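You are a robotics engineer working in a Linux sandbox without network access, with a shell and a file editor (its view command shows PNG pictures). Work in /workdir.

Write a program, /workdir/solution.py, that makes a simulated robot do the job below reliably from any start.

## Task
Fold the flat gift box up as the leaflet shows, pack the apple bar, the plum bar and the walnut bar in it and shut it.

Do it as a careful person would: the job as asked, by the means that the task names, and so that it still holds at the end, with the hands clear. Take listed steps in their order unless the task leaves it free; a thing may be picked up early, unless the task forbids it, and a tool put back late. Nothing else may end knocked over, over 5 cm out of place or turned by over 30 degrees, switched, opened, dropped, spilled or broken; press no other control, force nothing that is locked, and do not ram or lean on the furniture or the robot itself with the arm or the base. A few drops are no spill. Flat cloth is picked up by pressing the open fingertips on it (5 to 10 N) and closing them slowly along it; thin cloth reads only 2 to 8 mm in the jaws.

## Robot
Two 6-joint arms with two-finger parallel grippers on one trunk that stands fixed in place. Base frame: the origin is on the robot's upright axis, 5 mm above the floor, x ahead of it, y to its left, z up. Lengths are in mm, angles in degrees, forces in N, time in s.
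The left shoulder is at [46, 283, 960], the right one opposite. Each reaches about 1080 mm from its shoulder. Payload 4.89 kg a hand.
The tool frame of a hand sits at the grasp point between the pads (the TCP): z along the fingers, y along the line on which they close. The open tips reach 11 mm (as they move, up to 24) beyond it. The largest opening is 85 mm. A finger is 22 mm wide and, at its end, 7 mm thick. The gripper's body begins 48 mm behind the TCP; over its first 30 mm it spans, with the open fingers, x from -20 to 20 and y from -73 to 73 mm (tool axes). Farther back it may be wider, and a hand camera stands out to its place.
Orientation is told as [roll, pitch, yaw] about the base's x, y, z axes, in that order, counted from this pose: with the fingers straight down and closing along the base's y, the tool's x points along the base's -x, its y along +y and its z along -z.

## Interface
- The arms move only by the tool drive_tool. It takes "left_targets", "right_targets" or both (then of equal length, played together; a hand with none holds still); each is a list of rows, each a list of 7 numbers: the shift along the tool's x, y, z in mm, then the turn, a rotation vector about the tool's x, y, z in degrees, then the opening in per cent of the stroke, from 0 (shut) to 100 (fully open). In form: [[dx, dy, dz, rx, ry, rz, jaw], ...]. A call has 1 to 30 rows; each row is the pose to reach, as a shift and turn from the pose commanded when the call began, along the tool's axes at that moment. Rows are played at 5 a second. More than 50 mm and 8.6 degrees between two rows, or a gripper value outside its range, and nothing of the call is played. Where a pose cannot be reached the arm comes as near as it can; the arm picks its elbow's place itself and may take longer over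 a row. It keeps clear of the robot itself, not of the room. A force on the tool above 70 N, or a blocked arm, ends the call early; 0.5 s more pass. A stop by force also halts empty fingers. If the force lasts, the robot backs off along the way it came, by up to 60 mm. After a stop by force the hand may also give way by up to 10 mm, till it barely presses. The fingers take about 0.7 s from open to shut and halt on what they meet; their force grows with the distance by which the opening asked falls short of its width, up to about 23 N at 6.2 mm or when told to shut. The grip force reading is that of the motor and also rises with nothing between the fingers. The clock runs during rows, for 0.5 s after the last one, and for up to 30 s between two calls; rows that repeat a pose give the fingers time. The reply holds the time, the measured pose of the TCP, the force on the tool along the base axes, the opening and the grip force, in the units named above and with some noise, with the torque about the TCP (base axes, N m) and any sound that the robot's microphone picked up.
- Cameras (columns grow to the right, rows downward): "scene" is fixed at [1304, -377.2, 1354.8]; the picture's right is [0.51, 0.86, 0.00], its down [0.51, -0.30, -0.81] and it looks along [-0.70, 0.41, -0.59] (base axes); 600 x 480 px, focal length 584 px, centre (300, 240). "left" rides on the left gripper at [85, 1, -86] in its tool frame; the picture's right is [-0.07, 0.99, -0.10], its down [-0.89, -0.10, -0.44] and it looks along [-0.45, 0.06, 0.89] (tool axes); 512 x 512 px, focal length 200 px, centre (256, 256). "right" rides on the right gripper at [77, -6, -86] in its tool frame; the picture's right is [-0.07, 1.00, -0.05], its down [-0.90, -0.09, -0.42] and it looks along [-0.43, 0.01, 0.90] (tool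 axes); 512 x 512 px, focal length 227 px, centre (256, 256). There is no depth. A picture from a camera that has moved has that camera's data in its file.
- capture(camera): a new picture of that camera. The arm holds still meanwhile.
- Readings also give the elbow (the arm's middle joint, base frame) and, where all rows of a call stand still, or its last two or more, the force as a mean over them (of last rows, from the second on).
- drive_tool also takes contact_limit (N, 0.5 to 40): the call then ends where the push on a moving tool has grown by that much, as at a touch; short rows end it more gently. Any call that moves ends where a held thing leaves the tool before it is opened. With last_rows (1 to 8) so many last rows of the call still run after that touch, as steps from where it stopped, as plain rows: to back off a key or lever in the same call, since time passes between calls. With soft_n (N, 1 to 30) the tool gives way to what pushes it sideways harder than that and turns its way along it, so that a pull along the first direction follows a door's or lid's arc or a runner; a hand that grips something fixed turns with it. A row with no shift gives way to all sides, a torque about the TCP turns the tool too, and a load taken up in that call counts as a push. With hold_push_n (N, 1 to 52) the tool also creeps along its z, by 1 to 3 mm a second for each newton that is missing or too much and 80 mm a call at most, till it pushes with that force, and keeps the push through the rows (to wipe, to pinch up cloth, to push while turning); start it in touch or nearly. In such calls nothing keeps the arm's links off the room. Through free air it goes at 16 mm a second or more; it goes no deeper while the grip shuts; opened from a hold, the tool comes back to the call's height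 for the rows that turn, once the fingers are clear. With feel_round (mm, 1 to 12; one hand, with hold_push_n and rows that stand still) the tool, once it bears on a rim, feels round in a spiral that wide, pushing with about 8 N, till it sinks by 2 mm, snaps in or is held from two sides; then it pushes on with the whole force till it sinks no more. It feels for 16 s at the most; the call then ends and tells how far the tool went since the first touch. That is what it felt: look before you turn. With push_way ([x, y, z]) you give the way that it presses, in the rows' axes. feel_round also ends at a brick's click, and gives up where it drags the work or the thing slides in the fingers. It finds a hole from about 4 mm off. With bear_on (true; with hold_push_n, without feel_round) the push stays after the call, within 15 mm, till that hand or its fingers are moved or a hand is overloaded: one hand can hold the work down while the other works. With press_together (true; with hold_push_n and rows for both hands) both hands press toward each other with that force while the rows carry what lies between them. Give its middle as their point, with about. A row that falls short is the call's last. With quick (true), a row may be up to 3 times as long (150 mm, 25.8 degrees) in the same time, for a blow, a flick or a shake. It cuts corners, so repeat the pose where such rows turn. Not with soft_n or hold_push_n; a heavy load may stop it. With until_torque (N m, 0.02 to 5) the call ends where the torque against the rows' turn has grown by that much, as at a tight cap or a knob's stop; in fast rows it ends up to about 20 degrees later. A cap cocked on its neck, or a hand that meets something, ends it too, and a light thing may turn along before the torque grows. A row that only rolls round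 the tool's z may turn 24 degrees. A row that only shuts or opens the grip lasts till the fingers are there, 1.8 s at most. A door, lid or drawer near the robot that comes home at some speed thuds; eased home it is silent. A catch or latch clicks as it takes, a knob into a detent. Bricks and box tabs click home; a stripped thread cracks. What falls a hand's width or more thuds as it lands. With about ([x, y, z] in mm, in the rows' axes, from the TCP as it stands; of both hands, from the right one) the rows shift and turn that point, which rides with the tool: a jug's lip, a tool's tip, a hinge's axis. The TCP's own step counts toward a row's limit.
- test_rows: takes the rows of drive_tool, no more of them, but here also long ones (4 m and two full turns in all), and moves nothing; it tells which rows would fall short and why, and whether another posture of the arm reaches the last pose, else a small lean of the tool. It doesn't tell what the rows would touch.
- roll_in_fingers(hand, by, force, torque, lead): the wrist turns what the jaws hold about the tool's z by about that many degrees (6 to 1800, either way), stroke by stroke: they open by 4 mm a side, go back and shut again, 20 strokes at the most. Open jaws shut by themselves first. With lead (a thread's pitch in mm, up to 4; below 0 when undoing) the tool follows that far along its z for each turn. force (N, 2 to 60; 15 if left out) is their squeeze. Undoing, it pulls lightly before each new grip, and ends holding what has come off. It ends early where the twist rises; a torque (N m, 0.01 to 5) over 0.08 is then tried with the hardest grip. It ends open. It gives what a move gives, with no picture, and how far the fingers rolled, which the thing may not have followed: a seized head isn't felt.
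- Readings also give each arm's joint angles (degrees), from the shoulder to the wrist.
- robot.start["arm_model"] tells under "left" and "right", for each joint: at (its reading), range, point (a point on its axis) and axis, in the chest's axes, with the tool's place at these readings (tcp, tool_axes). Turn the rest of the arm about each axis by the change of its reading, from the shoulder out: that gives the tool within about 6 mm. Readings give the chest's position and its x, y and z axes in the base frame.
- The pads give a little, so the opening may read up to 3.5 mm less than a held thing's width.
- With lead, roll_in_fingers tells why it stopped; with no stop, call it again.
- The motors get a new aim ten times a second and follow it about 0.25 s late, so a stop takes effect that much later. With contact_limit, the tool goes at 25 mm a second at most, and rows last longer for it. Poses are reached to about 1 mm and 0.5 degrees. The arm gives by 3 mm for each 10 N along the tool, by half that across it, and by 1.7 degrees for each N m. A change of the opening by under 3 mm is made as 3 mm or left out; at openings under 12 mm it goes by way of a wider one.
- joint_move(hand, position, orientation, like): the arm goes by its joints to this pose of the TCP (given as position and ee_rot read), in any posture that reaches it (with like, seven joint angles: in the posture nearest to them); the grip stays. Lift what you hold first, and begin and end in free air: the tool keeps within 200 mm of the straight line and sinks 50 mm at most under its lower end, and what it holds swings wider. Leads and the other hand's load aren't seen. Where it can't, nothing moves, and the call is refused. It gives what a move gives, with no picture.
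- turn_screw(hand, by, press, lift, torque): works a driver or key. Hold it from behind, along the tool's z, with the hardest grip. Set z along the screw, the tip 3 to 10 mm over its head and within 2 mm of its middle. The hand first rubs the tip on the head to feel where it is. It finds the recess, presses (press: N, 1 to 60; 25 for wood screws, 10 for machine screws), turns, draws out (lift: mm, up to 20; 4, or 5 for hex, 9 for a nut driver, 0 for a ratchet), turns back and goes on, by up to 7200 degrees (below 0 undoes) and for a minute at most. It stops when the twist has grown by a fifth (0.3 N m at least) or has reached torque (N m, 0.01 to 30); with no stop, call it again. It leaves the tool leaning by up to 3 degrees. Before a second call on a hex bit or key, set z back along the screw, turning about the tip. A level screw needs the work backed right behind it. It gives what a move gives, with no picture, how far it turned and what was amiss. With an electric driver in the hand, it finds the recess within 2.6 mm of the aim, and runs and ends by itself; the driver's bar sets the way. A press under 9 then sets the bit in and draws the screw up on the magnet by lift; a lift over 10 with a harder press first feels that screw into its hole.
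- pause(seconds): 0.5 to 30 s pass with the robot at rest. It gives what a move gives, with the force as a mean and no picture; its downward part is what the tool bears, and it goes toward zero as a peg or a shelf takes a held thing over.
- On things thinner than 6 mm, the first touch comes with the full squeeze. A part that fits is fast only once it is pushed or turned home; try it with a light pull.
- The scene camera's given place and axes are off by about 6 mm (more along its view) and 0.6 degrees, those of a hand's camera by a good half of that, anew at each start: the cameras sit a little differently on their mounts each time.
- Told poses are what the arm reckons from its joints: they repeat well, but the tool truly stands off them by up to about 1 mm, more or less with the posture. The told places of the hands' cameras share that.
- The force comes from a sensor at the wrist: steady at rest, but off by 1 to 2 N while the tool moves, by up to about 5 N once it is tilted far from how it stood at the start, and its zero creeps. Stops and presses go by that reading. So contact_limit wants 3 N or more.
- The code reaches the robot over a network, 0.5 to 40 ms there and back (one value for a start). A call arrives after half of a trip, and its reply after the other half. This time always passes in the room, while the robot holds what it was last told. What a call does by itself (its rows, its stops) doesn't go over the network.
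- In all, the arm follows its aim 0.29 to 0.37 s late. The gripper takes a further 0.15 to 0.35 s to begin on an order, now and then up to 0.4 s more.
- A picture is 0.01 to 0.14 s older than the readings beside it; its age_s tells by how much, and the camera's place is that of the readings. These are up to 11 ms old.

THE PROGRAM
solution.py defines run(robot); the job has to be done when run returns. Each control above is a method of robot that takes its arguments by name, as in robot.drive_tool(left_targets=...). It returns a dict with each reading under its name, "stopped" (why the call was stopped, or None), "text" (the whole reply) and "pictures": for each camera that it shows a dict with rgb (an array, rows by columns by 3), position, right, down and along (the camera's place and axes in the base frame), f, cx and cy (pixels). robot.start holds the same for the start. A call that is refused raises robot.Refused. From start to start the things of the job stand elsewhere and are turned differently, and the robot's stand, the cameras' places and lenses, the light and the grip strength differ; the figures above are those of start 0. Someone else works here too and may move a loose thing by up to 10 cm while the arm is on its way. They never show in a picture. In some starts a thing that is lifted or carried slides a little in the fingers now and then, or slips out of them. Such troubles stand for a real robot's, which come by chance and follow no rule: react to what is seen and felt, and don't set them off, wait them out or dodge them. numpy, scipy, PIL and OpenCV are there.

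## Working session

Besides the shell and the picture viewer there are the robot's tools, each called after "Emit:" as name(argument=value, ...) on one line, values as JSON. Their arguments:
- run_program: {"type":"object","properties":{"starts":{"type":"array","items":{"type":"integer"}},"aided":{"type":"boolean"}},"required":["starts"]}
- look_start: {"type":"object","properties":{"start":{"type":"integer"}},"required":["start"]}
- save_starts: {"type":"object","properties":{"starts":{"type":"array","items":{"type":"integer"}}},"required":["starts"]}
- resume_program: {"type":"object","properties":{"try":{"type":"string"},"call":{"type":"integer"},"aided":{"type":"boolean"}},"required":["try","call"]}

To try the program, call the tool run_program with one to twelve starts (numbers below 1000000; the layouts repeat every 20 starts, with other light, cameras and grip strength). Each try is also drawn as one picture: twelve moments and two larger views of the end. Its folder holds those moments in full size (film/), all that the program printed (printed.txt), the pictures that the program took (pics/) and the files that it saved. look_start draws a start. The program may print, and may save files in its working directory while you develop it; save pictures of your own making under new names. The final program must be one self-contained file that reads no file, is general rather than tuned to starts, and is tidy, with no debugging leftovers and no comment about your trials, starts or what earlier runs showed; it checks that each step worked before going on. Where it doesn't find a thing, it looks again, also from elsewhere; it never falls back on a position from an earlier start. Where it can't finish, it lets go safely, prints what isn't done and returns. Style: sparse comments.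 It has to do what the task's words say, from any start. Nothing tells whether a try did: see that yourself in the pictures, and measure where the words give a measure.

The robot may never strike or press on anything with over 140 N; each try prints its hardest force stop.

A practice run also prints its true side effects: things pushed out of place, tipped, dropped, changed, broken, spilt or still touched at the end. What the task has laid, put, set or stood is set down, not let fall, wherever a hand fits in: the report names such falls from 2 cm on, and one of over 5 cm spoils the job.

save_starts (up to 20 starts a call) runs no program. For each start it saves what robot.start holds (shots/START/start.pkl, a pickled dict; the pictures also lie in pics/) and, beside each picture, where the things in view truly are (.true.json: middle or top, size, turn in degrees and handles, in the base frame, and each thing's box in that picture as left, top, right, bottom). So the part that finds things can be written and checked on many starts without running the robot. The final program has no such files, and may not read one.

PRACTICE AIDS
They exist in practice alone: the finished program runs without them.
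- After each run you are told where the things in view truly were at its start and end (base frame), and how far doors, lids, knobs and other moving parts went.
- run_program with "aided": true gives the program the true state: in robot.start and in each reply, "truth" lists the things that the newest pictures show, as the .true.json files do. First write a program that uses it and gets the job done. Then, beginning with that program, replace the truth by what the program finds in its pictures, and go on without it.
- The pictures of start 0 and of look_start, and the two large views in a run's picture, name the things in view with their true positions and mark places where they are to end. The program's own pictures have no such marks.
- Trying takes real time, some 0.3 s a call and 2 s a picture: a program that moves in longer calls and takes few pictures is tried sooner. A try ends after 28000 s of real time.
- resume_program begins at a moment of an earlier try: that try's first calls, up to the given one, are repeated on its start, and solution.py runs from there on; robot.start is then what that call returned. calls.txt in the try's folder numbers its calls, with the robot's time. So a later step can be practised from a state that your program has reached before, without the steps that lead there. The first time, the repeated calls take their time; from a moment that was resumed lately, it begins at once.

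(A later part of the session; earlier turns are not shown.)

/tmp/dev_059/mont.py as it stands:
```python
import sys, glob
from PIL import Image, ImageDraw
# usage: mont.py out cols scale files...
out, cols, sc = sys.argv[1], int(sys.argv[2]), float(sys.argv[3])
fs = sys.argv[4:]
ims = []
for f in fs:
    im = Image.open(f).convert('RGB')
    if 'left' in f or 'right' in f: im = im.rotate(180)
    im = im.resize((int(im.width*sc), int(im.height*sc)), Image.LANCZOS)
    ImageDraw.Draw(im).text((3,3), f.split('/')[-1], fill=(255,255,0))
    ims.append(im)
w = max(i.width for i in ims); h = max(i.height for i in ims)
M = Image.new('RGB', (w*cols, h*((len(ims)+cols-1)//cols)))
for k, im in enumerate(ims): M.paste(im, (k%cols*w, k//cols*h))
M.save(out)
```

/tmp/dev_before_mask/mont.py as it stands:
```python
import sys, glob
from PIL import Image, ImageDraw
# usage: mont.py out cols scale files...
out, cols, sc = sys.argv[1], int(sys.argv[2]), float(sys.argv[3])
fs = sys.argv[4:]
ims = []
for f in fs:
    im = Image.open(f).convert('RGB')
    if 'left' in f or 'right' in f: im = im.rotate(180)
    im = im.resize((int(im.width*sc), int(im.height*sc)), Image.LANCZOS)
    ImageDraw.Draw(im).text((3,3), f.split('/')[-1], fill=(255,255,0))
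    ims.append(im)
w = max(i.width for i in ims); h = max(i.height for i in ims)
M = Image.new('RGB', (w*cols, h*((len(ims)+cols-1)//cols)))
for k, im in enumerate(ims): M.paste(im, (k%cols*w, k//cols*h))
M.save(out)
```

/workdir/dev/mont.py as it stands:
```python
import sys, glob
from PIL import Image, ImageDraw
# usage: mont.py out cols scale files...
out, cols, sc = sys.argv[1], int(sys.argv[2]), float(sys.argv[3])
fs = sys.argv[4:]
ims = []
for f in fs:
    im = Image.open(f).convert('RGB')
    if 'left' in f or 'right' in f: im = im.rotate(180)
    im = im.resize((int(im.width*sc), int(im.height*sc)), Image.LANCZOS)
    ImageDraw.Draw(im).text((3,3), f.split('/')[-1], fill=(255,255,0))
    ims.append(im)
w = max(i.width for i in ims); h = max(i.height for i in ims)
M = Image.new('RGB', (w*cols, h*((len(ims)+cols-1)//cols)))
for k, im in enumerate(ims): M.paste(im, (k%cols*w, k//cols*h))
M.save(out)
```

Emit:
run_program(starts=[5003,545,777003,777002,527,570,918208,73311,604415,288018,455506,199909])

```text
start 5003: the program ran to its end; ended at 379 s after 212 calls; force stops 1, the hardest at 71 N; side effects: none; picture: runs/080_start5003/film.png
truly, at the start (base frame, mm): flat gift box middle [510.0, -74.0, 742.0], turned -153.0 degrees; apple bar middle [639.0, 59.0, 749.0], turned 119.0 degrees; flat gift box inside top [511.0, -76.0, 744.0], turned -153.0 degrees; plum bar middle [526.0, 163.0, 749.0], turned 148.0 degrees; walnut bar middle [720.0, -5.0, 749.0], turned -109.0 degrees; leaflet middle [709.0, 237.0, 874.0], turned -27.0 degrees; flat gift box back wall middle [561.0, -173.0, 742.0], turned to -0.0 degrees (shut 90.0, open 0.0); flat gift box lid middle [608.0, -267.0, 742.0], turned to 0.0 degrees (shut 90.0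, open 0.0); flat gift box right back ear middle [466.0, -220.0, 742.0], turned to 0.0 degrees (shut 90.0, open 0.0); flat gift box right lid wing middle [524.0, -313.0, 742.0], turned to 0.0 degrees (shut 90.0, open 0.0); flat gift box left back ear middle [654.0, -125.0, 742.0], turned to 0.0 degrees (shut 90.0, open 0.0); flat gift box left lid wing middle [695.0, -227.0, 742.0], turned to 0.0 degrees (shut 90.0, open 0.0); flat gift box right side middle [416.0, -122.0, 742.0], turned to 0.0 degrees (shut 90.0, open 0.0); flat gift box lid flap middle [654.0, -357.0, 742.0], turned to 0.0 degrees (shut 90.0, open 0.0); flat gift box left side middle [605.0, -27.0, 742.0], turned to 0.0 degrees (shut 90.0, open 0.0); flat gift box left front ear middle [554.0, 74.0, 742.0], turned to -0.0 degrees (shut 90.0, open 0.0)
truly, at the end (base frame, mm): flat gift box middle [510.0, -80.0, 743.0], turned -120.0 degrees; apple bar middle [639.0, 59.0, 749.0], turned 119.0 degrees; flat gift box inside top [511.0, -81.0, 744.0], turned -120.0 degrees; plum bar middle [526.0, 163.0, 749.0], turned 148.0 degrees; walnut bar middle [720.0, -5.0, 749.0], turned -109.0 degrees; leaflet middle [709.0, 237.0, 874.0], turned -27.0 degrees
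truly, parts that move: flat gift box back wall turns from 90 (shut) to 0 (open) degrees: -0 at the start, -0.3 to -0 on the way, -0 at the end; flat gift box lid turns from 90 (shut) to 0 (open) degrees: 0 at the start, 0 to 0.2 on the way, -0 at the end; flat gift box right back ear turns from 90 (shut) to 0 (open) degrees: 0 at the start, -64.1 to 163.9 on the way, 93.4 at the end; flat gift box right lid wing turns from 90 (shut) to 0 (open) degrees: 0 at the start, 0 to 0.1 on the way, 0.1 at the end; flat gift box left back ear turns from 90 (shut) to 0 (open) degrees: 0 at the start, -49.3 to 161.5 on the way, 93.3 at the end; flat gift box left lid wing turns from 90 (shut) to 0 (open) degrees: 0 at the start, 0 to 0.1 on the way, 0.1 at the end; flat gift box right side turns from 90 (shut) to 0 (open) degrees: 0 at the start, 0 to 156.3 on the way, 91.6 at the end; flat gift box lid flap turns from 90 (shut) to 0 (open) degrees: 0 at the start, 0 to 0 on the way, 0 at the end
Stopped: the right hand was held up. Not done: folding the back wall, folding the lid's wings and flap, packing the apple bar, packing the plum bar, packing the walnut bar, raising the lid, shutting the lid.

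start 545: the program ran to its end; ended at 680 s after 435 calls; force stops 0; side effects: none; picture: runs/080_start545/film.png
truly, at the start (base frame, mm): flat gift box middle [480.0, -259.0, 747.0], turned -80.0 degrees; apple bar middle [624.0, -68.0, 754.0], turned -10.0 degrees; flat gift box inside top [482.0, -259.0, 749.0], turned -80.0 degrees; plum bar middle [366.0, 36.0, 754.0], turned -46.0 degrees; walnut bar middle [751.0, -66.0, 754.0], turned 123.0 degrees; leaflet middle [630.0, 150.0, 878.0], turned -8.0 degrees; flat gift box right side middle [498.0, -363.0, 747.0], turned to 0.0 degrees (shut 90.0, open 0.0); flat gift box right back ear middle [607.0, -344.0, 747.0], turned to 0.0 degrees (shut 90.0, open 0.0); flat gift box right front ear middle [387.0, -382.0, 747.0], turned to -0.0 degrees (shut 90.0, open 0.0); flat gift box right lid wing middle [713.0, -316.0, 747.0], turned to 0.0 degrees (shut 90.0, open 0.0); flat gift box back wall middle [590.0, -240.0, 747.0], turned to -0.0 degrees (shut 90.0, open 0.0); flat gift box front wall middle [371.0, -278.0, 747.0], turned to -0.0 degrees (shut 90.0, open 0.0); flat gift box lid middle [694.0, -223.0, 747.0], turned to 0.0 degrees (shut 90.0, open 0.0); flat gift box wall top middle [344.0, -282.0, 747.0], turned to -0.0 degrees (shut 90.0, open 0.0); flat gift box left back ear middle [571.0, -137.0, 747.0], turned to 0.0 degrees (shut 90.0, open 0.0); flat gift box inner wall middle [318.0, -287.0, 747.0], turned to 0.0 degrees (shut 90.0, open 0.0)
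truly, at the end (base frame, mm): flat gift box middle [526.0, -268.0, 747.0], turned -83.0 degrees; apple bar middle [624.0, -68.0, 754.0], turned -10.0 degrees; flat gift box inside top [527.0, -268.0, 749.0], turned -83.0 degrees; plum bar middle [366.0, 36.0, 754.0], turned -46.0 degrees; walnut bar middle [760.0, -60.0, 754.0], turned 136.0 degrees; flat gift box wall top middle [443.0, -279.0, 795.0], turned to 89.3 degrees (shut 90.0, open 0.0); flat gift box right side middle [536.0, -349.0, 771.0], turned to 90.2 degrees (shut 90.0, open 0.0); flat gift box front wall middle [439.0, -279.0, 771.0], turned to 89.4 degrees (shut 90.0, open 0.0); flat gift box right back ear middle [614.0, -312.0, 771.0], turned to 91.1 degrees (shut 90.0, open 0.0); leaflet middle [630.0, 150.0, 878.0], turned -8.0 degrees; flat gift box left side middle [516.0, -188.0, 771.0], turned to 91.1 degrees (shut 90.0, open 0.0)
truly, parts that move: flat gift box right side turns from 90 (shut) to 0 (open) degrees: 0 at the start, 0 to 154.4 on the way, 90.2 at the end; flat gift box right back ear turns from 90 (shut) to 0 (open) degrees: 0 at the start, -57.7 to 161.9 on the way, 91.1 at the end; flat gift box right front ear turns from 90 (shut) to 0 (open) degrees: -0 at the start, -57.7 to 153.6 on the way, 89.6 at the end; flat gift box right lid wing turns from 90 (shut) to 0 (open) degrees: 0 at the start, 0 to 136.5 on the way, 77.4 at the end; flat gift box back wall turns from 90 (shut) to 0 (open) degrees: -0 at the start, -0.2 to 85.5 on the way, 5.5 at the end; flat gift box front wall turns from 90 (shut) to 0 (open) degrees: -0 at the start, -0 to 90.7 on the way, 89.4 at the end; flat gift box lid turns from 90 (shut) to 0 (open) degrees: 0 at the start, -1.6 to 3.6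 on the way, -0.8 at the end; flat gift box wall top turns from 90 (shut) to 0 (open) degrees: -0 at the start, -16.1 to 90.8 on the way, 89.3 at the end
Stopped: a panel would not lift off the table. Not done: folding the lid's wings and flap, packing the apple bar, packing the plum bar, packing the walnut bar, raising the lid, shutting the lid.

start 777003: the program ran to its end; ended at 661 s after 370 calls; force stops 0; side effects: none; picture: runs/080_start777003/film.png
truly, at the start (base frame, mm): flat gift box middle [511.0, -74.0, 742.0], turned -153.0 degrees; apple bar middle [639.0, 59.0, 749.0], turned 119.0 degrees; flat gift box inside top [511.0, -76.0, 744.0], turned -153.0 degrees; plum bar middle [526.0, 163.0, 749.0], turned 148.0 degrees; walnut bar middle [720.0, -5.0, 749.0], turned -109.0 degrees; leaflet middle [709.0, 237.0, 874.0], turned -27.0 degrees; flat gift box right lid wing middle [524.0, -313.0, 742.0], turned to 0.0 degrees (shut 90.0, open 0.0); flat gift box lid middle [608.0, -267.0, 742.0], turned to 0.0 degrees (shut 90.0, open 0.0); flat gift box back wall middle [561.0, -173.0, 742.0], turned to -0.0 degrees (shut 90.0, open 0.0); flat gift box lid flap middle [654.0, -357.0, 742.0], turned to 0.0 degrees (shut 90.0, open 0.0); flat gift box right back ear middle [466.0, -220.0, 742.0], turned to 0.0 degrees (shut 90.0, open 0.0); flat gift box left lid wing middle [695.0, -227.0, 742.0], turned to 0.0 degrees (shut 90.0, open 0.0); flat gift box left back ear middle [654.0, -125.0, 742.0], turned to 0.0 degrees (shut 90.0, open 0.0); flat gift box right side middle [416.0, -122.0, 742.0], turned to 0.0 degrees (shut 90.0, open 0.0); flat gift box left front ear middle [554.0, 74.0, 742.0], turned to -0.0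 degrees (shut 90.0, open 0.0); flat gift box left side middle [605.0, -27.0, 742.0], turned to 0.0 degrees (shut 90.0, open 0.0)
truly, at the end (base frame, mm): flat gift box inside top [515.0, -75.0, 744.0], turned -123.0 degrees; leaflet middle [709.0, 237.0, 874.0], turned -27.0 degrees
truly, parts that move: flat gift box right lid wing turns from 90 (shut) to 0 (open) degrees: 0 at the start, 0 to 143.2 on the way, 87.8 at the end; flat gift box lid turns from 90 (shut) to 0 (open) degrees: 0 at the start, -1 to 90.2 on the way, 90.2 at the end; flat gift box back wall turns from 90 (shut) to 0 (open) degrees: -0 at the start, -0.3 to 90.6 on the way, 90.4 at the end; flat gift box lid flap turns from 90 (shut) to 0 (open) degrees: 0 at the start, 0 to 138.9 on the way, 90.1 at the end; flat gift box right back ear turns from 90 (shut) to 0 (open) degrees: 0 at the start, -59.2 to 163.5 on the way, 92.4 at the end; flat gift box left lid wing turns from 90 (shut) to 0 (open) degrees: 0 at the start, 0 to 143.6 on the way, 87.8 at the end; flat gift box left back ear turns from 90 (shut) to 0 (open) degrees: 0 at the start, -55 to 160.4 on the way, 91.7 at the end; flat gift box right side turns from 90 (shut) to 0 (open) degrees: 0 at the start, 0 to 154.8 on the way, 89.5 at the end

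start 777002: the program ran to its end; ended at 669 s after 402 calls; force stops 0; side effects: none; picture: runs/080_start777002/film.png
truly, at the start (base frame, mm): flat gift box middle [625.0, -230.0, 751.0], turned 85.0 degrees; apple bar middle [457.0, -8.0, 759.0], turned 15.0 degrees; flat gift box inside top [623.0, -229.0, 753.0], turned 85.0 degrees; plum bar middle [604.0, -49.0, 759.0], turned -26.0 degrees; walnut bar middle [853.0, -88.0, 759.0], turned -36.0 degrees; leaflet middle [658.0, 130.0, 882.0], turned -14.0 degrees; flat gift box left back ear middle [506.0, -325.0, 751.0], turned to 0.0 degrees (shut 90.0, open 0.0); flat gift box left lid wing middle [398.0, -306.0, 751.0], turned to 0.0 degrees (shut 90.0, open 0.0); flat gift box left side middle [616.0, -335.0, 751.0], turned to 0.0 degrees (shut 90.0, open 0.0); flat gift box back wall middle [514.0, -220.0, 751.0], turned to -0.0 degrees (shut 90.0, open 0.0); flat gift box lid middle [409.0, -211.0, 751.0], turned to 0.0 degrees (shut 90.0, open 0.0); flat gift box left front ear middle [728.0, -344.0, 751.0], turned to -0.0 degrees (shut 90.0, open 0.0); flat gift box right back ear middle [524.0, -115.0, 751.0], turned to 0.0 degrees (shut 90.0, open 0.0); flat gift box lid flap middle [309.0, -203.0, 751.0], turned to -0.0 degrees (shut 90.0, open 0.0); flat gift box right side middle [634.0, -124.0, 751.0], turned to 0.0 degrees (shut 90.0, open 0.0); flat gift box front wall middle [735.0, -239.0, 751.0], turned to -0.0 degrees (shut 90.0, open 0.0)
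truly, at the end (base frame, mm): flat gift box left lid wing middle [552.0, -308.0, 780.0], turned to 87.8 degrees (shut 90.0, open 0.0); flat gift box left side middle [552.0, -312.0, 775.0], turned to 89.9 degrees (shut 90.0, open 0.0); flat gift box lid middle [569.0, -232.0, 799.0], turned to 90.0 degrees (shut 90.0, open 0.0); flat gift box back wall middle [489.0, -212.0, 775.0], turned to 90.4 degrees (shut 90.0, open 0.0); flat gift box wall top middle [654.0, -254.0, 799.0], turned to 92.2 degrees (shut 90.0, open 0.0); leaflet middle [658.0, 130.0, 882.0], turned -14.0 degrees; flat gift box lid flap middle [647.0, -253.0, 779.0], turned to 90.3 degrees (shut 90.0, open 0.0); flat gift box inner wall middle [650.0, -253.0, 775.0], turned to 86.9 degrees (shut 90.0, open 0.0); flat gift box front wall middle [657.0, -255.0, 775.0], turned to 89.4 degrees (shut 90.0, open 0.0)
truly, parts that move: flat gift box left back ear turns from 90 (shut) to 0 (open) degrees: 0 at the start, -59.8 to 160.8 on the way, 90.3 at the end; flat gift box left lid wing turns from 90 (shut) to 0 (open) degrees: 0 at the start, 0 to 141.4 on the way, 87.8 at the end; flat gift box left side turns from 90 (shut) to 0 (open) degrees: 0 at the start, 0 to 155 on the way, 89.9 at the end; flat gift box back wall turns from 90 (shut) to 0 (open) degrees: -0 at the start, -0.9 to 90.5 on the way, 90.4 at the end; flat gift box lid turns from 90 (shut) to 0 (open) degrees: 0 at the start, -1.2 to 90 on the way, 90 at the end; flat gift box left front ear turns from 90 (shut) to 0 (open) degrees: -0 at the start, -59.9 to 153.2 on the way, 89.6 at the end; flat gift box right back ear turns from 90 (shut) to 0 (open) degrees: 0 at the start, -58.8 to 162.6 on the way, 90 at the end;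 flat gift box lid flap turns from 90 (shut) to 0 (open) degrees: -0 at the start, -0 to 136.4 on the way, 90.3 at the end

start 527: the program ran to its end; ended at 677 s after 404 calls; force stops 0; side effects: none; picture: runs/080_start527/film.png
truly, at the start (base frame, mm): flat gift box middle [564.0, -34.0, 741.0], turned -103.0 degrees; apple bar middle [587.0, 174.0, 748.0], turned 2.0 degrees; flat gift box inside top [566.0, -34.0, 742.0], turned -103.0 degrees; plum bar middle [746.0, 202.0, 748.0], turned -117.0 degrees; walnut bar middle [494.0, 213.0, 748.0], turned 25.0 degrees; leaflet middle [554.0, 384.0, 872.0], turned 13.0 degrees; flat gift box right side middle [541.0, -137.0, 741.0], turned to 0.0 degrees (shut 90.0, open 0.0); flat gift box right back ear middle [648.0, -161.0, 741.0], turned to 0.0 degrees (shut 90.0, open 0.0); flat gift box right front ear middle [431.0, -112.0, 741.0], turned to -0.0 degrees (shut 90.0, open 0.0); flat gift box back wall middle [672.0, -58.0, 741.0], turned to -0.0 degrees (shut 90.0, open 0.0); flat gift box front wall middle [456.0, -9.0, 741.0], turned to -0.0 degrees (shut 90.0, open 0.0); flat gift box wall top middle [429.0, -3.0, 741.0], turned to -0.0 degrees (shut 90.0, open 0.0); flat gift box inner wall middle [403.0, 3.0, 741.0], turned to 0.0 degrees (shut 90.0, open 0.0); flat gift box right lid wing middle [757.0, -175.0, 741.0], turned to 0.0 degrees (shut 90.0, open 0.0); flat gift box left side middle [587.0, 69.0, 741.0], turned to 0.0 degrees (shut 90.0, open 0.0); flat gift box lid middle [775.0, -81.0, 741.0], turned to 0.0 degrees (shut 90.0, open 0.0)
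truly, at the end (base frame, mm): leaflet middle [554.0, 384.0, 872.0], turned 13.0 degrees
truly, parts that move: flat gift box right side turns from 90 (shut) to 0 (open) degrees: 0 at the start, 0 to 154 on the way, 90.1 at the end; flat gift box right back ear turns from 90 (shut) to 0 (open) degrees: 0 at the start, -56.5 to 161.5 on the way, 91.1 at the end; flat gift box right front ear turns from 90 (shut) to 0 (open) degrees: -0 at the start, -56.5 to 152.4 on the way, 89.6 at the end; flat gift box back wall turns from 90 (shut) to 0 (open) degrees: -0 at the start, -0.1 to 90.6 on the way, 90.3 at the end; flat gift box front wall turns from 90 (shut) to 0 (open) degrees: -0 at the start, -0 to 90.7 on the way, 89.4 at the end; flat gift box wall top turns from 90 (shut) to 0 (open) degrees: -0 at the start, -0 to 91.3 on the way, 89.8 at the end; flat gift box inner wall turns from 90 (shut) to 0 (open) degrees: 0 at the start, 0 to 126.8 on the way, 89.3 at the end; flat gift box right lid wing turns from 90 (shut) to 0 (open) degrees: 0 at the start, 0 to 140 on the way, 87.9 at the end

start 570: the program ran to its end; ended at 653 s after 374 calls; force stops 0; side effects: none; picture: runs/080_start570/film.png
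truly, at the start (base frame, mm): flat gift box middle [672.0, -142.0, 737.0], turned -50.0 degrees; apple bar middle [774.0, 172.0, 744.0], turned -2.0 degrees; flat gift box inside top [673.0, -141.0, 739.0], turned -50.0 degrees; plum bar middle [671.0, 85.0, 744.0], turned 11.0 degrees; walnut bar middle [463.0, 65.0, 744.0], turned -169.0 degrees; leaflet middle [612.0, 298.0, 869.0], turned 11.0 degrees; flat gift box left front ear middle [518.0, -135.0, 737.0], turned to -0.0 degrees (shut 90.0, open 0.0); flat gift box wall top middle [566.0, -232.0, 737.0], turned to -0.0 degrees (shut 90.0, open 0.0); flat gift box front wall middle [587.0, -214.0, 737.0], turned to -0.0 degrees (shut 90.0, open 0.0); flat gift box inner wall middle [546.0, -249.0, 737.0], turned to 0.0 degrees (shut 90.0, open 0.0); flat gift box left side middle [603.0, -62.0, 737.0], turned to 0.0 degrees (shut 90.0, open 0.0); flat gift box right front ear middle [655.0, -295.0, 737.0], turned to -0.0 degrees (shut 90.0, open 0.0); flat gift box right side middle [740.0, -222.0, 737.0], turned to 0.0 degrees (shut 90.0, open 0.0); flat gift box left back ear middle [687.0, 10.0, 737.0], turned to 0.0 degrees (shut 90.0, open 0.0); flat gift box back wall middle [756.0, -70.0, 737.0], turned to -0.0 degrees (shut 90.0, open 0.0); flat gift box left lid wing middle [777.0, 73.0, 737.0], turned to 0.0 degrees (shut 90.0, open 0.0)
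truly, at the end (base frame, mm): flat gift box inside top [517.0, -188.0, 739.0], turned -60.0 degrees; leaflet middle [612.0, 298.0, 869.0], turned 11.0 degrees; flat gift box wall top middle [443.0, -231.0, 786.0], turned to 89.9 degrees (shut 90.0, open 0.0); flat gift box front wall middle [440.0, -233.0, 762.0], turned to 89.4 degrees (shut 90.0, open 0.0); flat gift box lid flap middle [449.0, -228.0, 764.0], turned to 89.8 degrees (shut 90.0, open 0.0); flat gift box inner wall middle [447.0, -229.0, 762.0], turned to 89.3 degrees (shut 90.0, open 0.0); flat gift box right lid wing middle [556.0, -255.0, 766.0], turned to 87.9 degrees (shut 90.0, open 0.0); flat gift box right side middle [557.0, -259.0, 762.0], turned to 90.3 degrees (shut 90.0, open 0.0); flat gift box lid middle [519.0, -186.0, 784.0], turned to 90.4 degrees (shut 90.0, open 0.0)
truly, parts that move: flat gift box left front ear turns from 90 (shut) to 0 (open) degrees: -0 at the start, -59.7 to 154 on the way, 89.6 at the end; flat gift box wall top turns from 90 (shut) to 0 (open) degrees: -0 at the start, -0 to 91.4 on the way, 89.9 at the end; flat gift box front wall turns from 90 (shut) to 0 (open) degrees: -0 at the start, -0 to 90.6 on the way, 89.4 at the end; flat gift box inner wall turns from 90 (shut) to 0 (open) degrees: 0 at the start, 0 to 126.1 on the way, 89.3 at the end; flat gift box left side turns from 90 (shut) to 0 (open) degrees: 0 at the start, 0 to 155 on the way, 90.1 at the end; flat gift box right front ear turns from 90 (shut) to 0 (open) degrees: -0 at the start, -51.4 to 152.5 on the way, 89.6 at the end; flat gift box right side turns from 90 (shut) to 0 (open) degrees: 0 at the start, 0 to 152.6 on the way, 90.3 at the end; flat gift box left back ear turns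 from 90 (shut) to 0 (open) degrees: 0 at the start, -59.7 to 163.8 on the way, 92.3 at the end

start 918208: the program ran to its end; ended at 648 s after 388 calls; force stops 0; side effects: none; picture: runs/080_start918208/film.png
truly, at the start (base frame, mm): flat gift box middle [423.0, -217.0, 748.0], turned -105.0 degrees; apple bar middle [453.0, 5.0, 756.0], turned 150.0 degrees; flat gift box inside top [425.0, -218.0, 750.0], turned -105.0 degrees; plum bar middle [786.0, -59.0, 756.0], turned 142.0 degrees; walnut bar middle [618.0, -29.0, 756.0], turned -169.0 degrees; leaflet middle [599.0, 164.0, 879.0], turned -16.0 degrees; flat gift box right lid wing middle [610.0, -366.0, 748.0], turned to 0.0 degrees (shut 90.0, open 0.0); flat gift box right back ear middle [502.0, -348.0, 748.0], turned to 0.0 degrees (shut 90.0, open 0.0); flat gift box lid middle [632.0, -273.0, 748.0], turned to 0.0 degrees (shut 90.0, open 0.0); flat gift box back wall middle [530.0, -246.0, 748.0], turned to -0.0 degrees (shut 90.0, open 0.0); flat gift box lid flap middle [729.0, -299.0, 748.0], turned to 0.0 degrees (shut 90.0, open 0.0); flat gift box right side middle [396.0, -319.0, 748.0], turned to 0.0 degrees (shut 90.0, open 0.0); flat gift box left lid wing middle [660.0, -182.0, 748.0], turned to 0.0 degrees (shut 90.0, open 0.0); flat gift box left back ear middle [557.0, -144.0, 748.0], turned to 0.0 degrees (shut 90.0, open 0.0); flat gift box left side middle [450.0, -115.0, 748.0], turned to 0.0 degrees (shut 90.0, open 0.0); flat gift box right front ear middle [287.0, -290.0, 748.0], turned to -0.0 degrees (shut 90.0, open 0.0)
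truly, at the end (base frame, mm): flat gift box right lid wing middle [486.0, -289.0, 777.0], turned to 87.9 degrees (shut 90.0, open 0.0); flat gift box right side middle [483.0, -292.0, 772.0], turned to 90.4 degrees (shut 90.0, open 0.0); leaflet middle [599.0, 164.0, 879.0], turned -16.0 degrees; flat gift box lid middle [504.0, -214.0, 796.0], turned to 90.7 degrees (shut 90.0, open 0.0); flat gift box wall top middle [418.0, -196.0, 796.0], turned to 92.2 degrees (shut 90.0, open 0.0); flat gift box lid flap middle [425.0, -197.0, 776.0], turned to 89.5 degrees (shut 90.0, open 0.0); flat gift box inner wall middle [421.0, -197.0, 772.0], turned to 87.0 degrees (shut 90.0, open 0.0); flat gift box front wall middle [414.0, -195.0, 772.0], turned to 89.4 degrees (shut 90.0, open 0.0); flat gift box back wall middle [584.0, -231.0, 772.0], turned to 89.7 degrees (shut 90.0, open 0.0)
truly, parts that move: flat gift box right lid wing turns from 90 (shut) to 0 (open) degrees: 0 at the start, 0 to 143.1 on the way, 87.9 at the end; flat gift box right back ear turns from 90 (shut) to 0 (open) degrees: 0 at the start, -63.2 to 161.3 on the way, 90.8 at the end; flat gift box lid turns from 90 (shut) to 0 (open) degrees: 0 at the start, -1.2 to 90.7 on the way, 90.7 at the end; flat gift box back wall turns from 90 (shut) to 0 (open) degrees: -0 at the start, -0 to 90.6 on the way, 89.7 at the end; flat gift box lid flap turns from 90 (shut) to 0 (open) degrees: 0 at the start, 0 to 138.4 on the way, 89.5 at the end; flat gift box right side turns from 90 (shut) to 0 (open) degrees: 0 at the start, 0 to 156.1 on the way, 90.4 at the end; flat gift box left lid wing turns from 90 (shut) to 0 (open) degrees: 0 at the start, 0 to 139.5 on the way, 87.8 at the end; flat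 gift box left back ear turns from 90 (shut) to 0 (open) degrees: 0 at the start, -50.6 to 162.3 on the way, 91.4 at the end

start 73311: the program ran to its end; ended at 687 s after 398 calls; force stops 0; side effects: none; picture: runs/080_start73311/film.png
truly, at the start (base frame, mm): flat gift box middle [548.0, -312.0, 738.0], turned -100.0 degrees; apple bar middle [699.0, -55.0, 745.0], turned -141.0 degrees; flat gift box inside top [549.0, -313.0, 740.0], turned -100.0 degrees; plum bar middle [512.0, -19.0, 745.0], turned 166.0 degrees; walnut bar middle [909.0, -127.0, 745.0], turned 55.0 degrees; leaflet middle [672.0, 117.0, 869.0], turned -8.0 degrees; flat gift box right side middle [530.0, -417.0, 738.0], turned to 0.0 degrees (shut 90.0, open 0.0); flat gift box back wall middle [657.0, -331.0, 738.0], turned to -0.0 degrees (shut 90.0, open 0.0); flat gift box right back ear middle [639.0, -435.0, 738.0], turned to 0.0 degrees (shut 90.0, open 0.0); flat gift box front wall middle [439.0, -294.0, 738.0], turned to -0.0 degrees (shut 90.0, open 0.0); flat gift box right front ear middle [419.0, -397.0, 738.0], turned to -0.0 degrees (shut 90.0, open 0.0); flat gift box left side middle [566.0, -208.0, 738.0], turned to 0.0 degrees (shut 90.0, open 0.0); flat gift box wall top middle [412.0, -289.0, 738.0], turned to -0.0 degrees (shut 90.0, open 0.0); flat gift box left back ear middle [674.0, -227.0, 738.0], turned to 0.0 degrees (shut 90.0, open 0.0); flat gift box inner wall middle [385.0, -284.0, 738.0], turned to 0.0 degrees (shut 90.0, open 0.0); flat gift box left front ear middle [455.0, -189.0, 738.0], turned to -0.0 degrees (shut 90.0, open 0.0)
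truly, at the end (base frame, mm): flat gift box inside top [453.0, -254.0, 740.0], turned -112.0 degrees; flat gift box right lid wing middle [424.0, -326.0, 768.0], turned to 87.8 degrees (shut 90.0, open 0.0); flat gift box right side middle [421.0, -329.0, 762.0], turned to 89.6 degrees (shut 90.0, open 0.0); flat gift box lid middle [455.0, -255.0, 786.0], turned to 89.6 degrees (shut 90.0, open 0.0); flat gift box back wall middle [531.0, -285.0, 762.0], turned to 90.4 degrees (shut 90.0, open 0.0); flat gift box wall top middle [373.0, -222.0, 786.0], turned to 92.2 degrees (shut 90.0, open 0.0); flat gift box lid flap middle [380.0, -225.0, 767.0], turned to 90.6 degrees (shut 90.0, open 0.0); flat gift box inner wall middle [377.0, -224.0, 762.0], turned to 86.9 degrees (shut 90.0, open 0.0); flat gift box front wall middle [370.0, -221.0, 762.0], turned to 89.4 degrees (shut 90.0, open 0.0); flat gift box left lid wing middle [481.0, -182.0, 768.0], turned to 87.9 degrees (shut 90.0, open 0.0); flat gift box left side middle [481.0, -178.0, 762.0], turned to 90.3 degrees (shut 90.0, open 0.0)
truly, parts that move: flat gift box right side turns from 90 (shut) to 0 (open) degrees: 0 at the start, 0 to 151.7 on the way, 89.6 at the end; flat gift box back wall turns from 90 (shut) to 0 (open) degrees: -0 at the start, -0.3 to 90.6 on the way, 90.4 at the end; flat gift box right back ear turns from 90 (shut) to 0 (open) degrees: 0 at the start, -48.1 to 163.5 on the way, 91.9 at the end; flat gift box front wall turns from 90 (shut) to 0 (open) degrees: -0 at the start, -0 to 90.6 on the way, 89.4 at the end; flat gift box right front ear turns from 90 (shut) to 0 (open) degrees: -0 at the start, -48.1 to 154.2 on the way, 89.6 at the end; flat gift box left side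 turns from 90 (shut) to 0 (open) degrees: 0 at the start, 0 to 152.9 on the way, 90.3 at the end; flat gift box wall top turns from 90 (shut) to 0 (open) degrees: -0 at the start, -0.3 to 93.8 on the way, 92.2 at the end; flat gift box left back ear turns from 90 (shut) to 0 (open) degrees: 0 at the start, -52.4 to 161.2 on the way, 91 at the end

start 604415: the program ran to its end; ended at 695 s after 409 calls; force stops 0; side effects: none; picture: runs/080_start604415/film.png
truly, at the start (base frame, mm): flat gift box middle [377.0, -64.0, 739.0], turned -73.0 degrees; apple bar middle [513.0, 144.0, 746.0], turned -164.0 degrees; flat gift box inside top [379.0, -64.0, 740.0], turned -73.0 degrees; plum bar middle [781.0, 73.0, 746.0], turned 79.0 degrees; walnut bar middle [628.0, 162.0, 746.0], turned -177.0 degrees; leaflet middle [511.0, 327.0, 870.0], turned 1.0 degrees; flat gift box right lid wing middle [615.0, -92.0, 739.0], turned to 0.0 degrees (shut 90.0, open 0.0); flat gift box right back ear middle [513.0, -133.0, 739.0], turned to 0.0 degrees (shut 90.0, open 0.0); flat gift box lid middle [584.0, -2.0, 739.0], turned to 0.0 degrees (shut 90.0, open 0.0); flat gift box lid flap middle [681.0, 27.0, 739.0], turned to 0.0 degrees (shut 90.0, open 0.0); flat gift box right side middle [408.0, -165.0, 739.0], turned to 0.0 degrees (shut 90.0, open 0.0); flat gift box back wall middle [483.0, -32.0, 739.0], turned to -0.0 degrees (shut 90.0, open 0.0); flat gift box left lid wing middle [560.0, 91.0, 739.0], turned to 0.0 degrees (shut 90.0, open 0.0)
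truly, at the end (base frame, mm): flat gift box inside top [549.0, -133.0, 740.0], turned -64.0 degrees; leaflet middle [511.0, 327.0, 870.0], turned 1.0 degrees; flat gift box wall top middle [473.0, -171.0, 787.0], turned to 92.1 degrees (shut 90.0, open 0.0)
truly, parts that move: flat gift box right lid wing turns from 90 (shut) to 0 (open) degrees: 0 at the start, 0 to 141.7 on the way, 87.9 at the end; flat gift box right back ear turns from 90 (shut) to 0 (open) degrees: 0 at the start, -56 to 161.2 on the way, 90.7 at the end; flat gift box lid turns from 90 (shut) to 0 (open) degrees: 0 at the start, -0.9 to 89.9 on the way, 89.9 at the end; flat gift box lid flap turns from 90 (shut) to 0 (open) degrees: 0 at the start, 0 to 138.5 on the way, 90.3 at the end; flat gift box right side turns from 90 (shut) to 0 (open) degrees: 0 at the start, 0 to 153.9 on the way, 90.5 at the end; flat gift box back wall turns from 90 (shut) to 0 (open) degrees: -0 at the start, -0.1 to 90.6 on the way, 90.4 at the end; flat gift box left lid wing turns from 90 (shut) to 0 (open) degrees: 0 at the start, 0 to 142.5 on the way, 87.8 at the end; flat gift box right front ear turns from 90 (shut) to 0 (open) degrees: -0 at the start, -56 to 153.6 on the way, 89.6 at the end

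start 288018: the program ran to its end; ended at 671 s after 386 calls; force stops 0; side effects: none; picture: runs/080_start288018/film.png
truly, at the start (base frame, mm): flat gift box middle [549.0, -170.0, 740.0], turned -105.0 degrees; apple bar middle [569.0, 24.0, 748.0], turned -90.0 degrees; flat gift box inside top [550.0, -171.0, 742.0], turned -105.0 degrees; plum bar middle [818.0, -31.0, 748.0], turned 1.0 degrees; walnut bar middle [436.0, 95.0, 748.0], turned 164.0 degrees; leaflet middle [690.0, 185.0, 872.0], turned -12.0 degrees; flat gift box right back ear middle [628.0, -301.0, 740.0], turned to 0.0 degrees (shut 90.0, open 0.0); flat gift box right side middle [521.0, -272.0, 740.0], turned to 0.0 degrees (shut 90.0, open 0.0); flat gift box back wall middle [656.0, -199.0, 740.0], turned to -0.0 degrees (shut 90.0, open 0.0); flat gift box right lid wing middle [736.0, -319.0, 740.0], turned to 0.0 degrees (shut 90.0, open 0.0); flat gift box lid middle [757.0, -226.0, 740.0], turned to 0.0 degrees (shut 90.0, open 0.0); flat gift box right front ear middle [413.0, -243.0, 740.0], turned to -0.0 degrees (shut 90.0, open 0.0); flat gift box front wall middle [442.0, -141.0, 740.0], turned to -0.0 degrees (shut 90.0, open 0.0); flat gift box left back ear middle [682.0, -97.0, 740.0], turned to 0.0 degrees (shut 90.0, open 0.0); flat gift box left side middle [576.0, -68.0, 740.0], turned to 0.0 degrees (shut 90.0, open 0.0); flat gift box wall top middle [415.0, -134.0, 740.0], turned to -0.0 degrees (shut 90.0, open 0.0)
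truly, at the end (base frame, mm): flat gift box right lid wing middle [538.0, -264.0, 769.0], turned to 87.8 degrees (shut 90.0, open 0.0); flat gift box right side middle [536.0, -267.0, 765.0], turned to 89.9 degrees (shut 90.0, open 0.0); flat gift box wall top middle [460.0, -178.0, 788.0], turned to 91.4 degrees (shut 90.0, open 0.0); leaflet middle [690.0, 185.0, 872.0], turned -12.0 degrees; flat gift box lid middle [548.0, -187.0, 788.0], turned to 90.2 degrees (shut 90.0, open 0.0); flat gift box lid flap middle [467.0, -179.0, 767.0], turned to 90.0 degrees (shut 90.0, open 0.0); flat gift box front wall middle [457.0, -177.0, 765.0], turned to 89.4 degrees (shut 90.0, open 0.0); flat gift box inner wall middle [464.0, -178.0, 765.0], turned to 87.8 degrees (shut 90.0, open 0.0)
truly, parts that move: flat gift box right back ear turns from 90 (shut) to 0 (open) degrees: 0 at the start, -61.4 to 162.6 on the way, 90.1 at the end; flat gift box right side turns from 90 (shut) to 0 (open) degrees: 0 at the start, 0 to 155.5 on the way, 89.9 at the end; flat gift box back wall turns from 90 (shut) to 0 (open) degrees: -0 at the start, -0.2 to 90.5 on the way, 90.3 at the end; flat gift box right lid wing turns from 90 (shut) to 0 (open) degrees: 0 at the start, 0 to 142 on the way, 87.8 at the end; flat gift box lid turns from 90 (shut) to 0 (open) degrees: 0 at the start, -1.3 to 90.2 on the way, 90.2 at the end; flat gift box right front ear turns from 90 (shut) to 0 (open) degrees: -0 at the start, -61.5 to 153.6 on the way, 89.6 at the end; flat gift box front wall turns from 90 (shut) to 0 (open) degrees: -0 at the start, -0 to 90.6 on the way, 89.4 at the end; flat gift box left back ear turns from 90 (shut) to 0 (open) degrees: 0 at the start, -57.2 to 161.6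 on the way, 92.3 at the end

start 455506: the program ran to its end; ended at 620 s after 377 calls; force stops 0; side effects: none; picture: runs/080_start455506/film.png
truly, at the start (base frame, mm): flat gift box middle [668.0, -134.0, 737.0], turned 68.0 degrees; apple bar middle [897.0, -22.0, 744.0], turned -99.0 degrees; flat gift box inside top [666.0, -133.0, 738.0], turned 68.0 degrees; plum bar middle [528.0, 188.0, 744.0], turned -37.0 degrees; walnut bar middle [678.0, 126.0, 744.0], turned -175.0 degrees; leaflet middle [793.0, 275.0, 868.0], turned -32.0 degrees; flat gift box left side middle [628.0, -231.0, 737.0], turned to 0.0 degrees (shut 90.0, open 0.0); flat gift box left front ear middle [732.0, -274.0, 737.0], turned to -0.0 degrees (shut 90.0, open 0.0); flat gift box right lid wing middle [501.0, 38.0, 737.0], turned to 0.0 degrees (shut 90.0, open 0.0); flat gift box left back ear middle [526.0, -189.0, 737.0], turned to 0.0 degrees (shut 90.0, open 0.0); flat gift box right back ear middle [606.0, 6.0, 737.0], turned to 0.0 degrees (shut 90.0, open 0.0); flat gift box front wall middle [770.0, -176.0, 737.0], turned to -0.0 degrees (shut 90.0, open 0.0); flat gift box wall top middle [796.0, -186.0, 737.0], turned to -0.0 degrees (shut 90.0, open 0.0); flat gift box inner wall middle [821.0, -196.0, 737.0], turned to 0.0 degrees (shut 90.0, open 0.0); flat gift box back wall middle [565.0, -92.0, 737.0], turned to -0.0 degrees (shut 90.0, open 0.0); flat gift box right side middle [708.0, -36.0, 737.0], turned to 0.0 degrees (shut 90.0, open 0.0)
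truly, at the end (base frame, mm): 
truly, parts that move: flat gift box left side turns from 90 (shut) to 0 (open) degrees: 0 at the start, 0 to 155.8 on the way, 89.7 at the end; flat gift box left front ear turns from 90 (shut) to 0 (open) degrees: -0 at the start, -62.3 to 154.5 on the way, 89.6 at the end; flat gift box right lid wing turns from 90 (shut) to 0 (open) degrees: 0 at the start, 0 to 142.9 on the way, 87.8 at the end; flat gift box left back ear turns from 90 (shut) to 0 (open) degrees: 0 at the start, -62.2 to 161.8 on the way, 91.1 at the end; flat gift box right back ear turns from 90 (shut) to 0 (open) degrees: 0 at the start, -48.8 to 162.3 on the way, 90.1 at the end; flat gift box front wall turns from 90 (shut) to 0 (open) degrees: -0 at the start, -0 to 90.6 on the way, 89.4 at the end; flat gift box wall top turns from 90 (shut) to 0 (open) degrees: -0 at the start, -0.2 to 95.2 on the way, 92.3 at the end; flat gift box inner wall turns from 90 (shut) to 0 (open) degrees: 0 at the start, 0 to 125.7 on the way, 86.8 at the end

start 199909: the program ran to its end; ended at 709 s after 427 calls; force stops 0; side effects: none; picture: runs/080_start199909/film.png
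truly, at the start (base frame, mm): flat gift box middle [658.0, -171.0, 743.0], turned -89.0 degrees; apple bar middle [549.0, 22.0, 750.0], turned -61.0 degrees; flat gift box inside top [660.0, -171.0, 745.0], turned -89.0 degrees; plum bar middle [652.0, 35.0, 750.0], turned 92.0 degrees; walnut bar middle [883.0, 18.0, 750.0], turned -104.0 degrees; leaflet middle [701.0, 211.0, 874.0], turned -2.0 degrees; flat gift box right side middle [661.0, -277.0, 743.0], turned to 0.0 degrees (shut 90.0, open 0.0); flat gift box right back ear middle [771.0, -274.0, 743.0], turned to 0.0 degrees (shut 90.0, open 0.0); flat gift box right front ear middle [548.0, -279.0, 743.0], turned to -0.0 degrees (shut 90.0, open 0.0); flat gift box back wall middle [769.0, -168.0, 743.0], turned to -0.0 degrees (shut 90.0, open 0.0); flat gift box front wall middle [547.0, -174.0, 743.0], turned to -0.0 degrees (shut 90.0, open 0.0); flat gift box right lid wing middle [880.0, -261.0, 743.0], turned to 0.0 degrees (shut 90.0, open 0.0); flat gift box wall top middle [520.0, -175.0, 743.0], turned to -0.0 degrees (shut 90.0, open 0.0); flat gift box inner wall middle [493.0, -175.0, 743.0], turned to 0.0 degrees (shut 90.0, open 0.0); flat gift box lid middle [874.0, -166.0, 743.0], turned to 0.0 degrees (shut 90.0, open 0.0); flat gift box left side middle [655.0, -66.0, 743.0], turned to 0.0 degrees (shut 90.0, open 0.0)
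truly, at the end (base frame, mm): flat gift box right lid wing middle [552.0, -270.0, 771.0], turned to 87.9 degrees (shut 90.0, open 0.0); flat gift box right side middle [549.0, -273.0, 767.0], turned to 90.1 degrees (shut 90.0, open 0.0); leaflet middle [701.0, 211.0, 874.0], turned -2.0 degrees; flat gift box wall top middle [484.0, -177.0, 791.0], turned to 93.0 degrees (shut 90.0, open 0.0); flat gift box lid middle [570.0, -194.0, 790.0], turned to 90.5 degrees (shut 90.0, open 0.0); flat gift box lid flap middle [491.0, -178.0, 769.0], turned to 89.7 degrees (shut 90.0, open 0.0); flat gift box front wall middle [481.0, -176.0, 767.0], turned to 89.4 degrees (shut 90.0, open 0.0); flat gift box inner wall middle [488.0, -177.0, 767.0], turned to 86.2 degrees (shut 90.0, open 0.0)
truly, parts that move: flat gift box right side turns from 90 (shut) to 0 (open) degrees: 0 at the start, 0 to 157.3 on the way, 90.1 at the end; flat gift box right back ear turns from 90 (shut) to 0 (open) degrees: 0 at the start, -67.2 to 162.4 on the way, 92.6 at the end; flat gift box right front ear turns from 90 (shut) to 0 (open) degrees: -0 at the start, -67.2 to 153.5 on the way, 89.6 at the end; flat gift box back wall turns from 90 (shut) to 0 (open) degrees: -0 at the start, -0.8 to 90.6 on the way, 90.3 at the end; flat gift box front wall turns from 90 (shut) to 0 (open) degrees: -0 at the start, -0 to 90.6 on the way, 89.4 at the end; flat gift box right lid wing turns from 90 (shut) to 0 (open) degrees: 0 at the start, 0 to 145 on the way, 87.9 at the end; flat gift box wall top turns from 90 (shut) to 0 (open) degrees: -0 at the start, -0 to 93.9 on the way, 93 at the end; flat gift box inner wall turns from 90 (shut) to 0 (open) degrees: 0 at the start, 0 to 109.2 on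 the way, 86.2 at the end
```

```bash
cd /workdir; for s in 5003 545; do awk '{d=$2-p; p=$2; if ($1>165) printf "%s:%s%.1f ", $1, substr($4,1,1), d}' runs/080_start$s/calls.txt | fold -w 220; echo; echo; done; ls runs/080_start5003/pics/*.png | tail -14 | xargs -n1 basename | tr '\n' ' '; python3 dev/mont.py /tmp/m.png 4 0.66 $(ls runs/080_start5003/pics/*.png | tail -11)
```

```text
166:d2.0 167:d1.3 168:p2.5 169:d1.1 170:d1.1 171:d3.2 172:d2.2 173:c0.0 174:c0.0 175:c0.1 176:d5.6 177:d3.6 178:c0.0 179:c0.0 180:c0.1 181:d8.8 182:c0.0 183:c0.0 184:d1.7 185:d1.7 186:d2.5 187:d1.5 188:d1.1 189:c0.0 190:
c0.0 191:d3.5 192:d3.9 193:c0.0 194:c0.0 195:d1.6 196:d1.7 197:d2.0 198:c0.0 199:c0.0 200:d5.8 201:d1.3 202:d1.7 203:d2.6 204:d3.1 205:p2.5 206:d4.7 207:d1.1 208:d1.9 209:d2.1 210:d1.5 211:d4.6 212:d3.5 

166:c0.0 167:d4.7 168:d1.1 169:d1.3 170:d2.3 171:d0.9 172:d4.9 173:d1.1 174:c0.0 175:c0.0 176:c0.0 177:d3.9 178:d2.9 179:d3.1 180:d3.9 181:p3.5 182:d1.9 183:c0.0 184:c0.0 185:c0.0 186:c0.3 187:c0.0 188:c0.0 189:d3.2 190:
d1.8 191:d5.9 192:d3.9 193:d0.9 194:d3.7 195:d1.5 196:d1.7 197:d2.9 198:d0.9 199:d1.1 200:d0.9 201:d0.9 202:d1.1 203:d0.9 204:d1.1 205:d1.3 206:d0.9 207:d2.3 208:d1.3 209:p2.5 210:d1.1 211:d2.0 212:d2.2 213:d2.2 214:c0.0
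 215:c0.0 216:c0.0 217:d6.1 218:d3.8 219:c0.0 220:c0.0 221:c0.0 222:d12.1 223:c0.0 224:c0.0 225:d1.6 226:d1.7 227:d4.1 228:d1.7 229:d1.1 230:c0.0 231:c0.0 232:d4.1 233:d3.9 234:c0.0 235:c0.0 236:d1.5 237:d2.4 238:d1.3 23
9:d0.9 240:c0.0 241:c0.0 242:d5.7 243:d1.3 244:d1.5 245:d4.5 246:p2.5 247:d4.5 248:p3.5 249:d1.7 250:d1.1 251:d4.7 252:d1.1 253:d1.3 254:d2.3 255:d0.9 256:d4.3 257:d1.0 258:c0.0 259:c0.0 260:c0.1 261:d2.1 262:d2.7 263:d1
.6 264:c0.0 265:c0.0 266:d1.6 267:d1.7 268:d1.3 269:d0.9 270:c0.0 271:c0.0 272:d2.8 273:d1.1 274:d1.3 275:d1.1 276:d1.0 277:d1.3 278:d1.1 279:d3.9 280:d1.1 281:d4.3 282:d1.1 283:c0.0 284:c0.0 285:c0.0 286:d5.3 287:p3.5 2
88:d2.3 289:c0.0 290:d3.6 291:d1.1 292:d1.3 293:d1.1 294:d1.1 295:d1.3 296:d1.1 297:d2.8 298:d1.1 299:d4.3 300:d1.1 301:c0.0 302:c0.0 303:c0.0 304:d2.1 305:d4.5 306:d2.3 307:c0.0 308:c0.0 309:c0.2 310:c0.0 311:c0.0 312:d
2.5 313:d1.7 314:d1.3 315:d0.9 316:c0.0 317:c0.0 318:d4.7 319:d1.1 320:d1.3 321:d1.1 322:d1.1 323:d1.3 324:d1.1 325:d3.1 326:d1.1 327:d4.3 328:d1.0 329:c0.0 330:c0.1 331:c0.0 332:d2.0 333:d4.5 334:d2.3 335:c0.0 336:c0.0 
337:c0.2 338:c0.0 339:c0.1 340:d2.4 341:d1.7 342:d1.3 343:d1.5 344:c0.0 345:c0.1 346:d3.8 347:d1.1 348:d2.2 349:d1.1 350:d1.1 351:d1.3 352:d1.2 353:d3.0 354:d1.1 355:d4.3 356:d1.1 357:c0.0 358:c0.0 359:c0.1 360:d2.0 361:
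d4.5 362:d1.6 363:c0.1 364:c0.0 365:c0.2 366:c0.0 367:c0.0 368:d2.6 369:d1.7 370:d1.3 371:c0.0 372:c0.0 373:d4.0 374:d2.0 375:d1.3 376:d1.1 377:d1.1 378:d1.3 379:d1.2 380:d3.1 381:d1.1 382:d4.3 383:d1.2 384:c0.0 385:c0.0
 386:c0.0 387:d2.1 388:d4.6 389:d2.2 390:c0.0 391:c0.1 392:c0.2 393:c0.0 394:c0.0 395:d2.6 396:d1.6 397:d1.3 398:d0.9 399:c0.0 400:c0.0 401:d3.9 402:d2.0 403:d1.3 404:d1.1 405:d1.1 406:d1.3 407:d1.1 408:d3.1 409:d1.0 410
:d4.3 411:d1.1 412:c0.0 413:c0.0 414:c0.1 415:d2.1 416:d4.5 417:d1.6 418:c0.0 419:c0.0 420:c0.3 421:c0.0 422:c0.0 423:d2.6 424:d1.6 425:d2.0 426:d0.9 427:c0.0 428:c0.0 429:d1.3 430:d1.4 431:d1.3 432:d1.5 433:d1.3 434:d5.
4 435:d4.5 

202_left.png 203_right.png 204_scene.png 207_left.png 208_right.png 209_scene.png 211_left.png 212_scene.png 218_left.png 219_scene.png 222_left.png 223_right.png 227_left.png 228_right.png 
```

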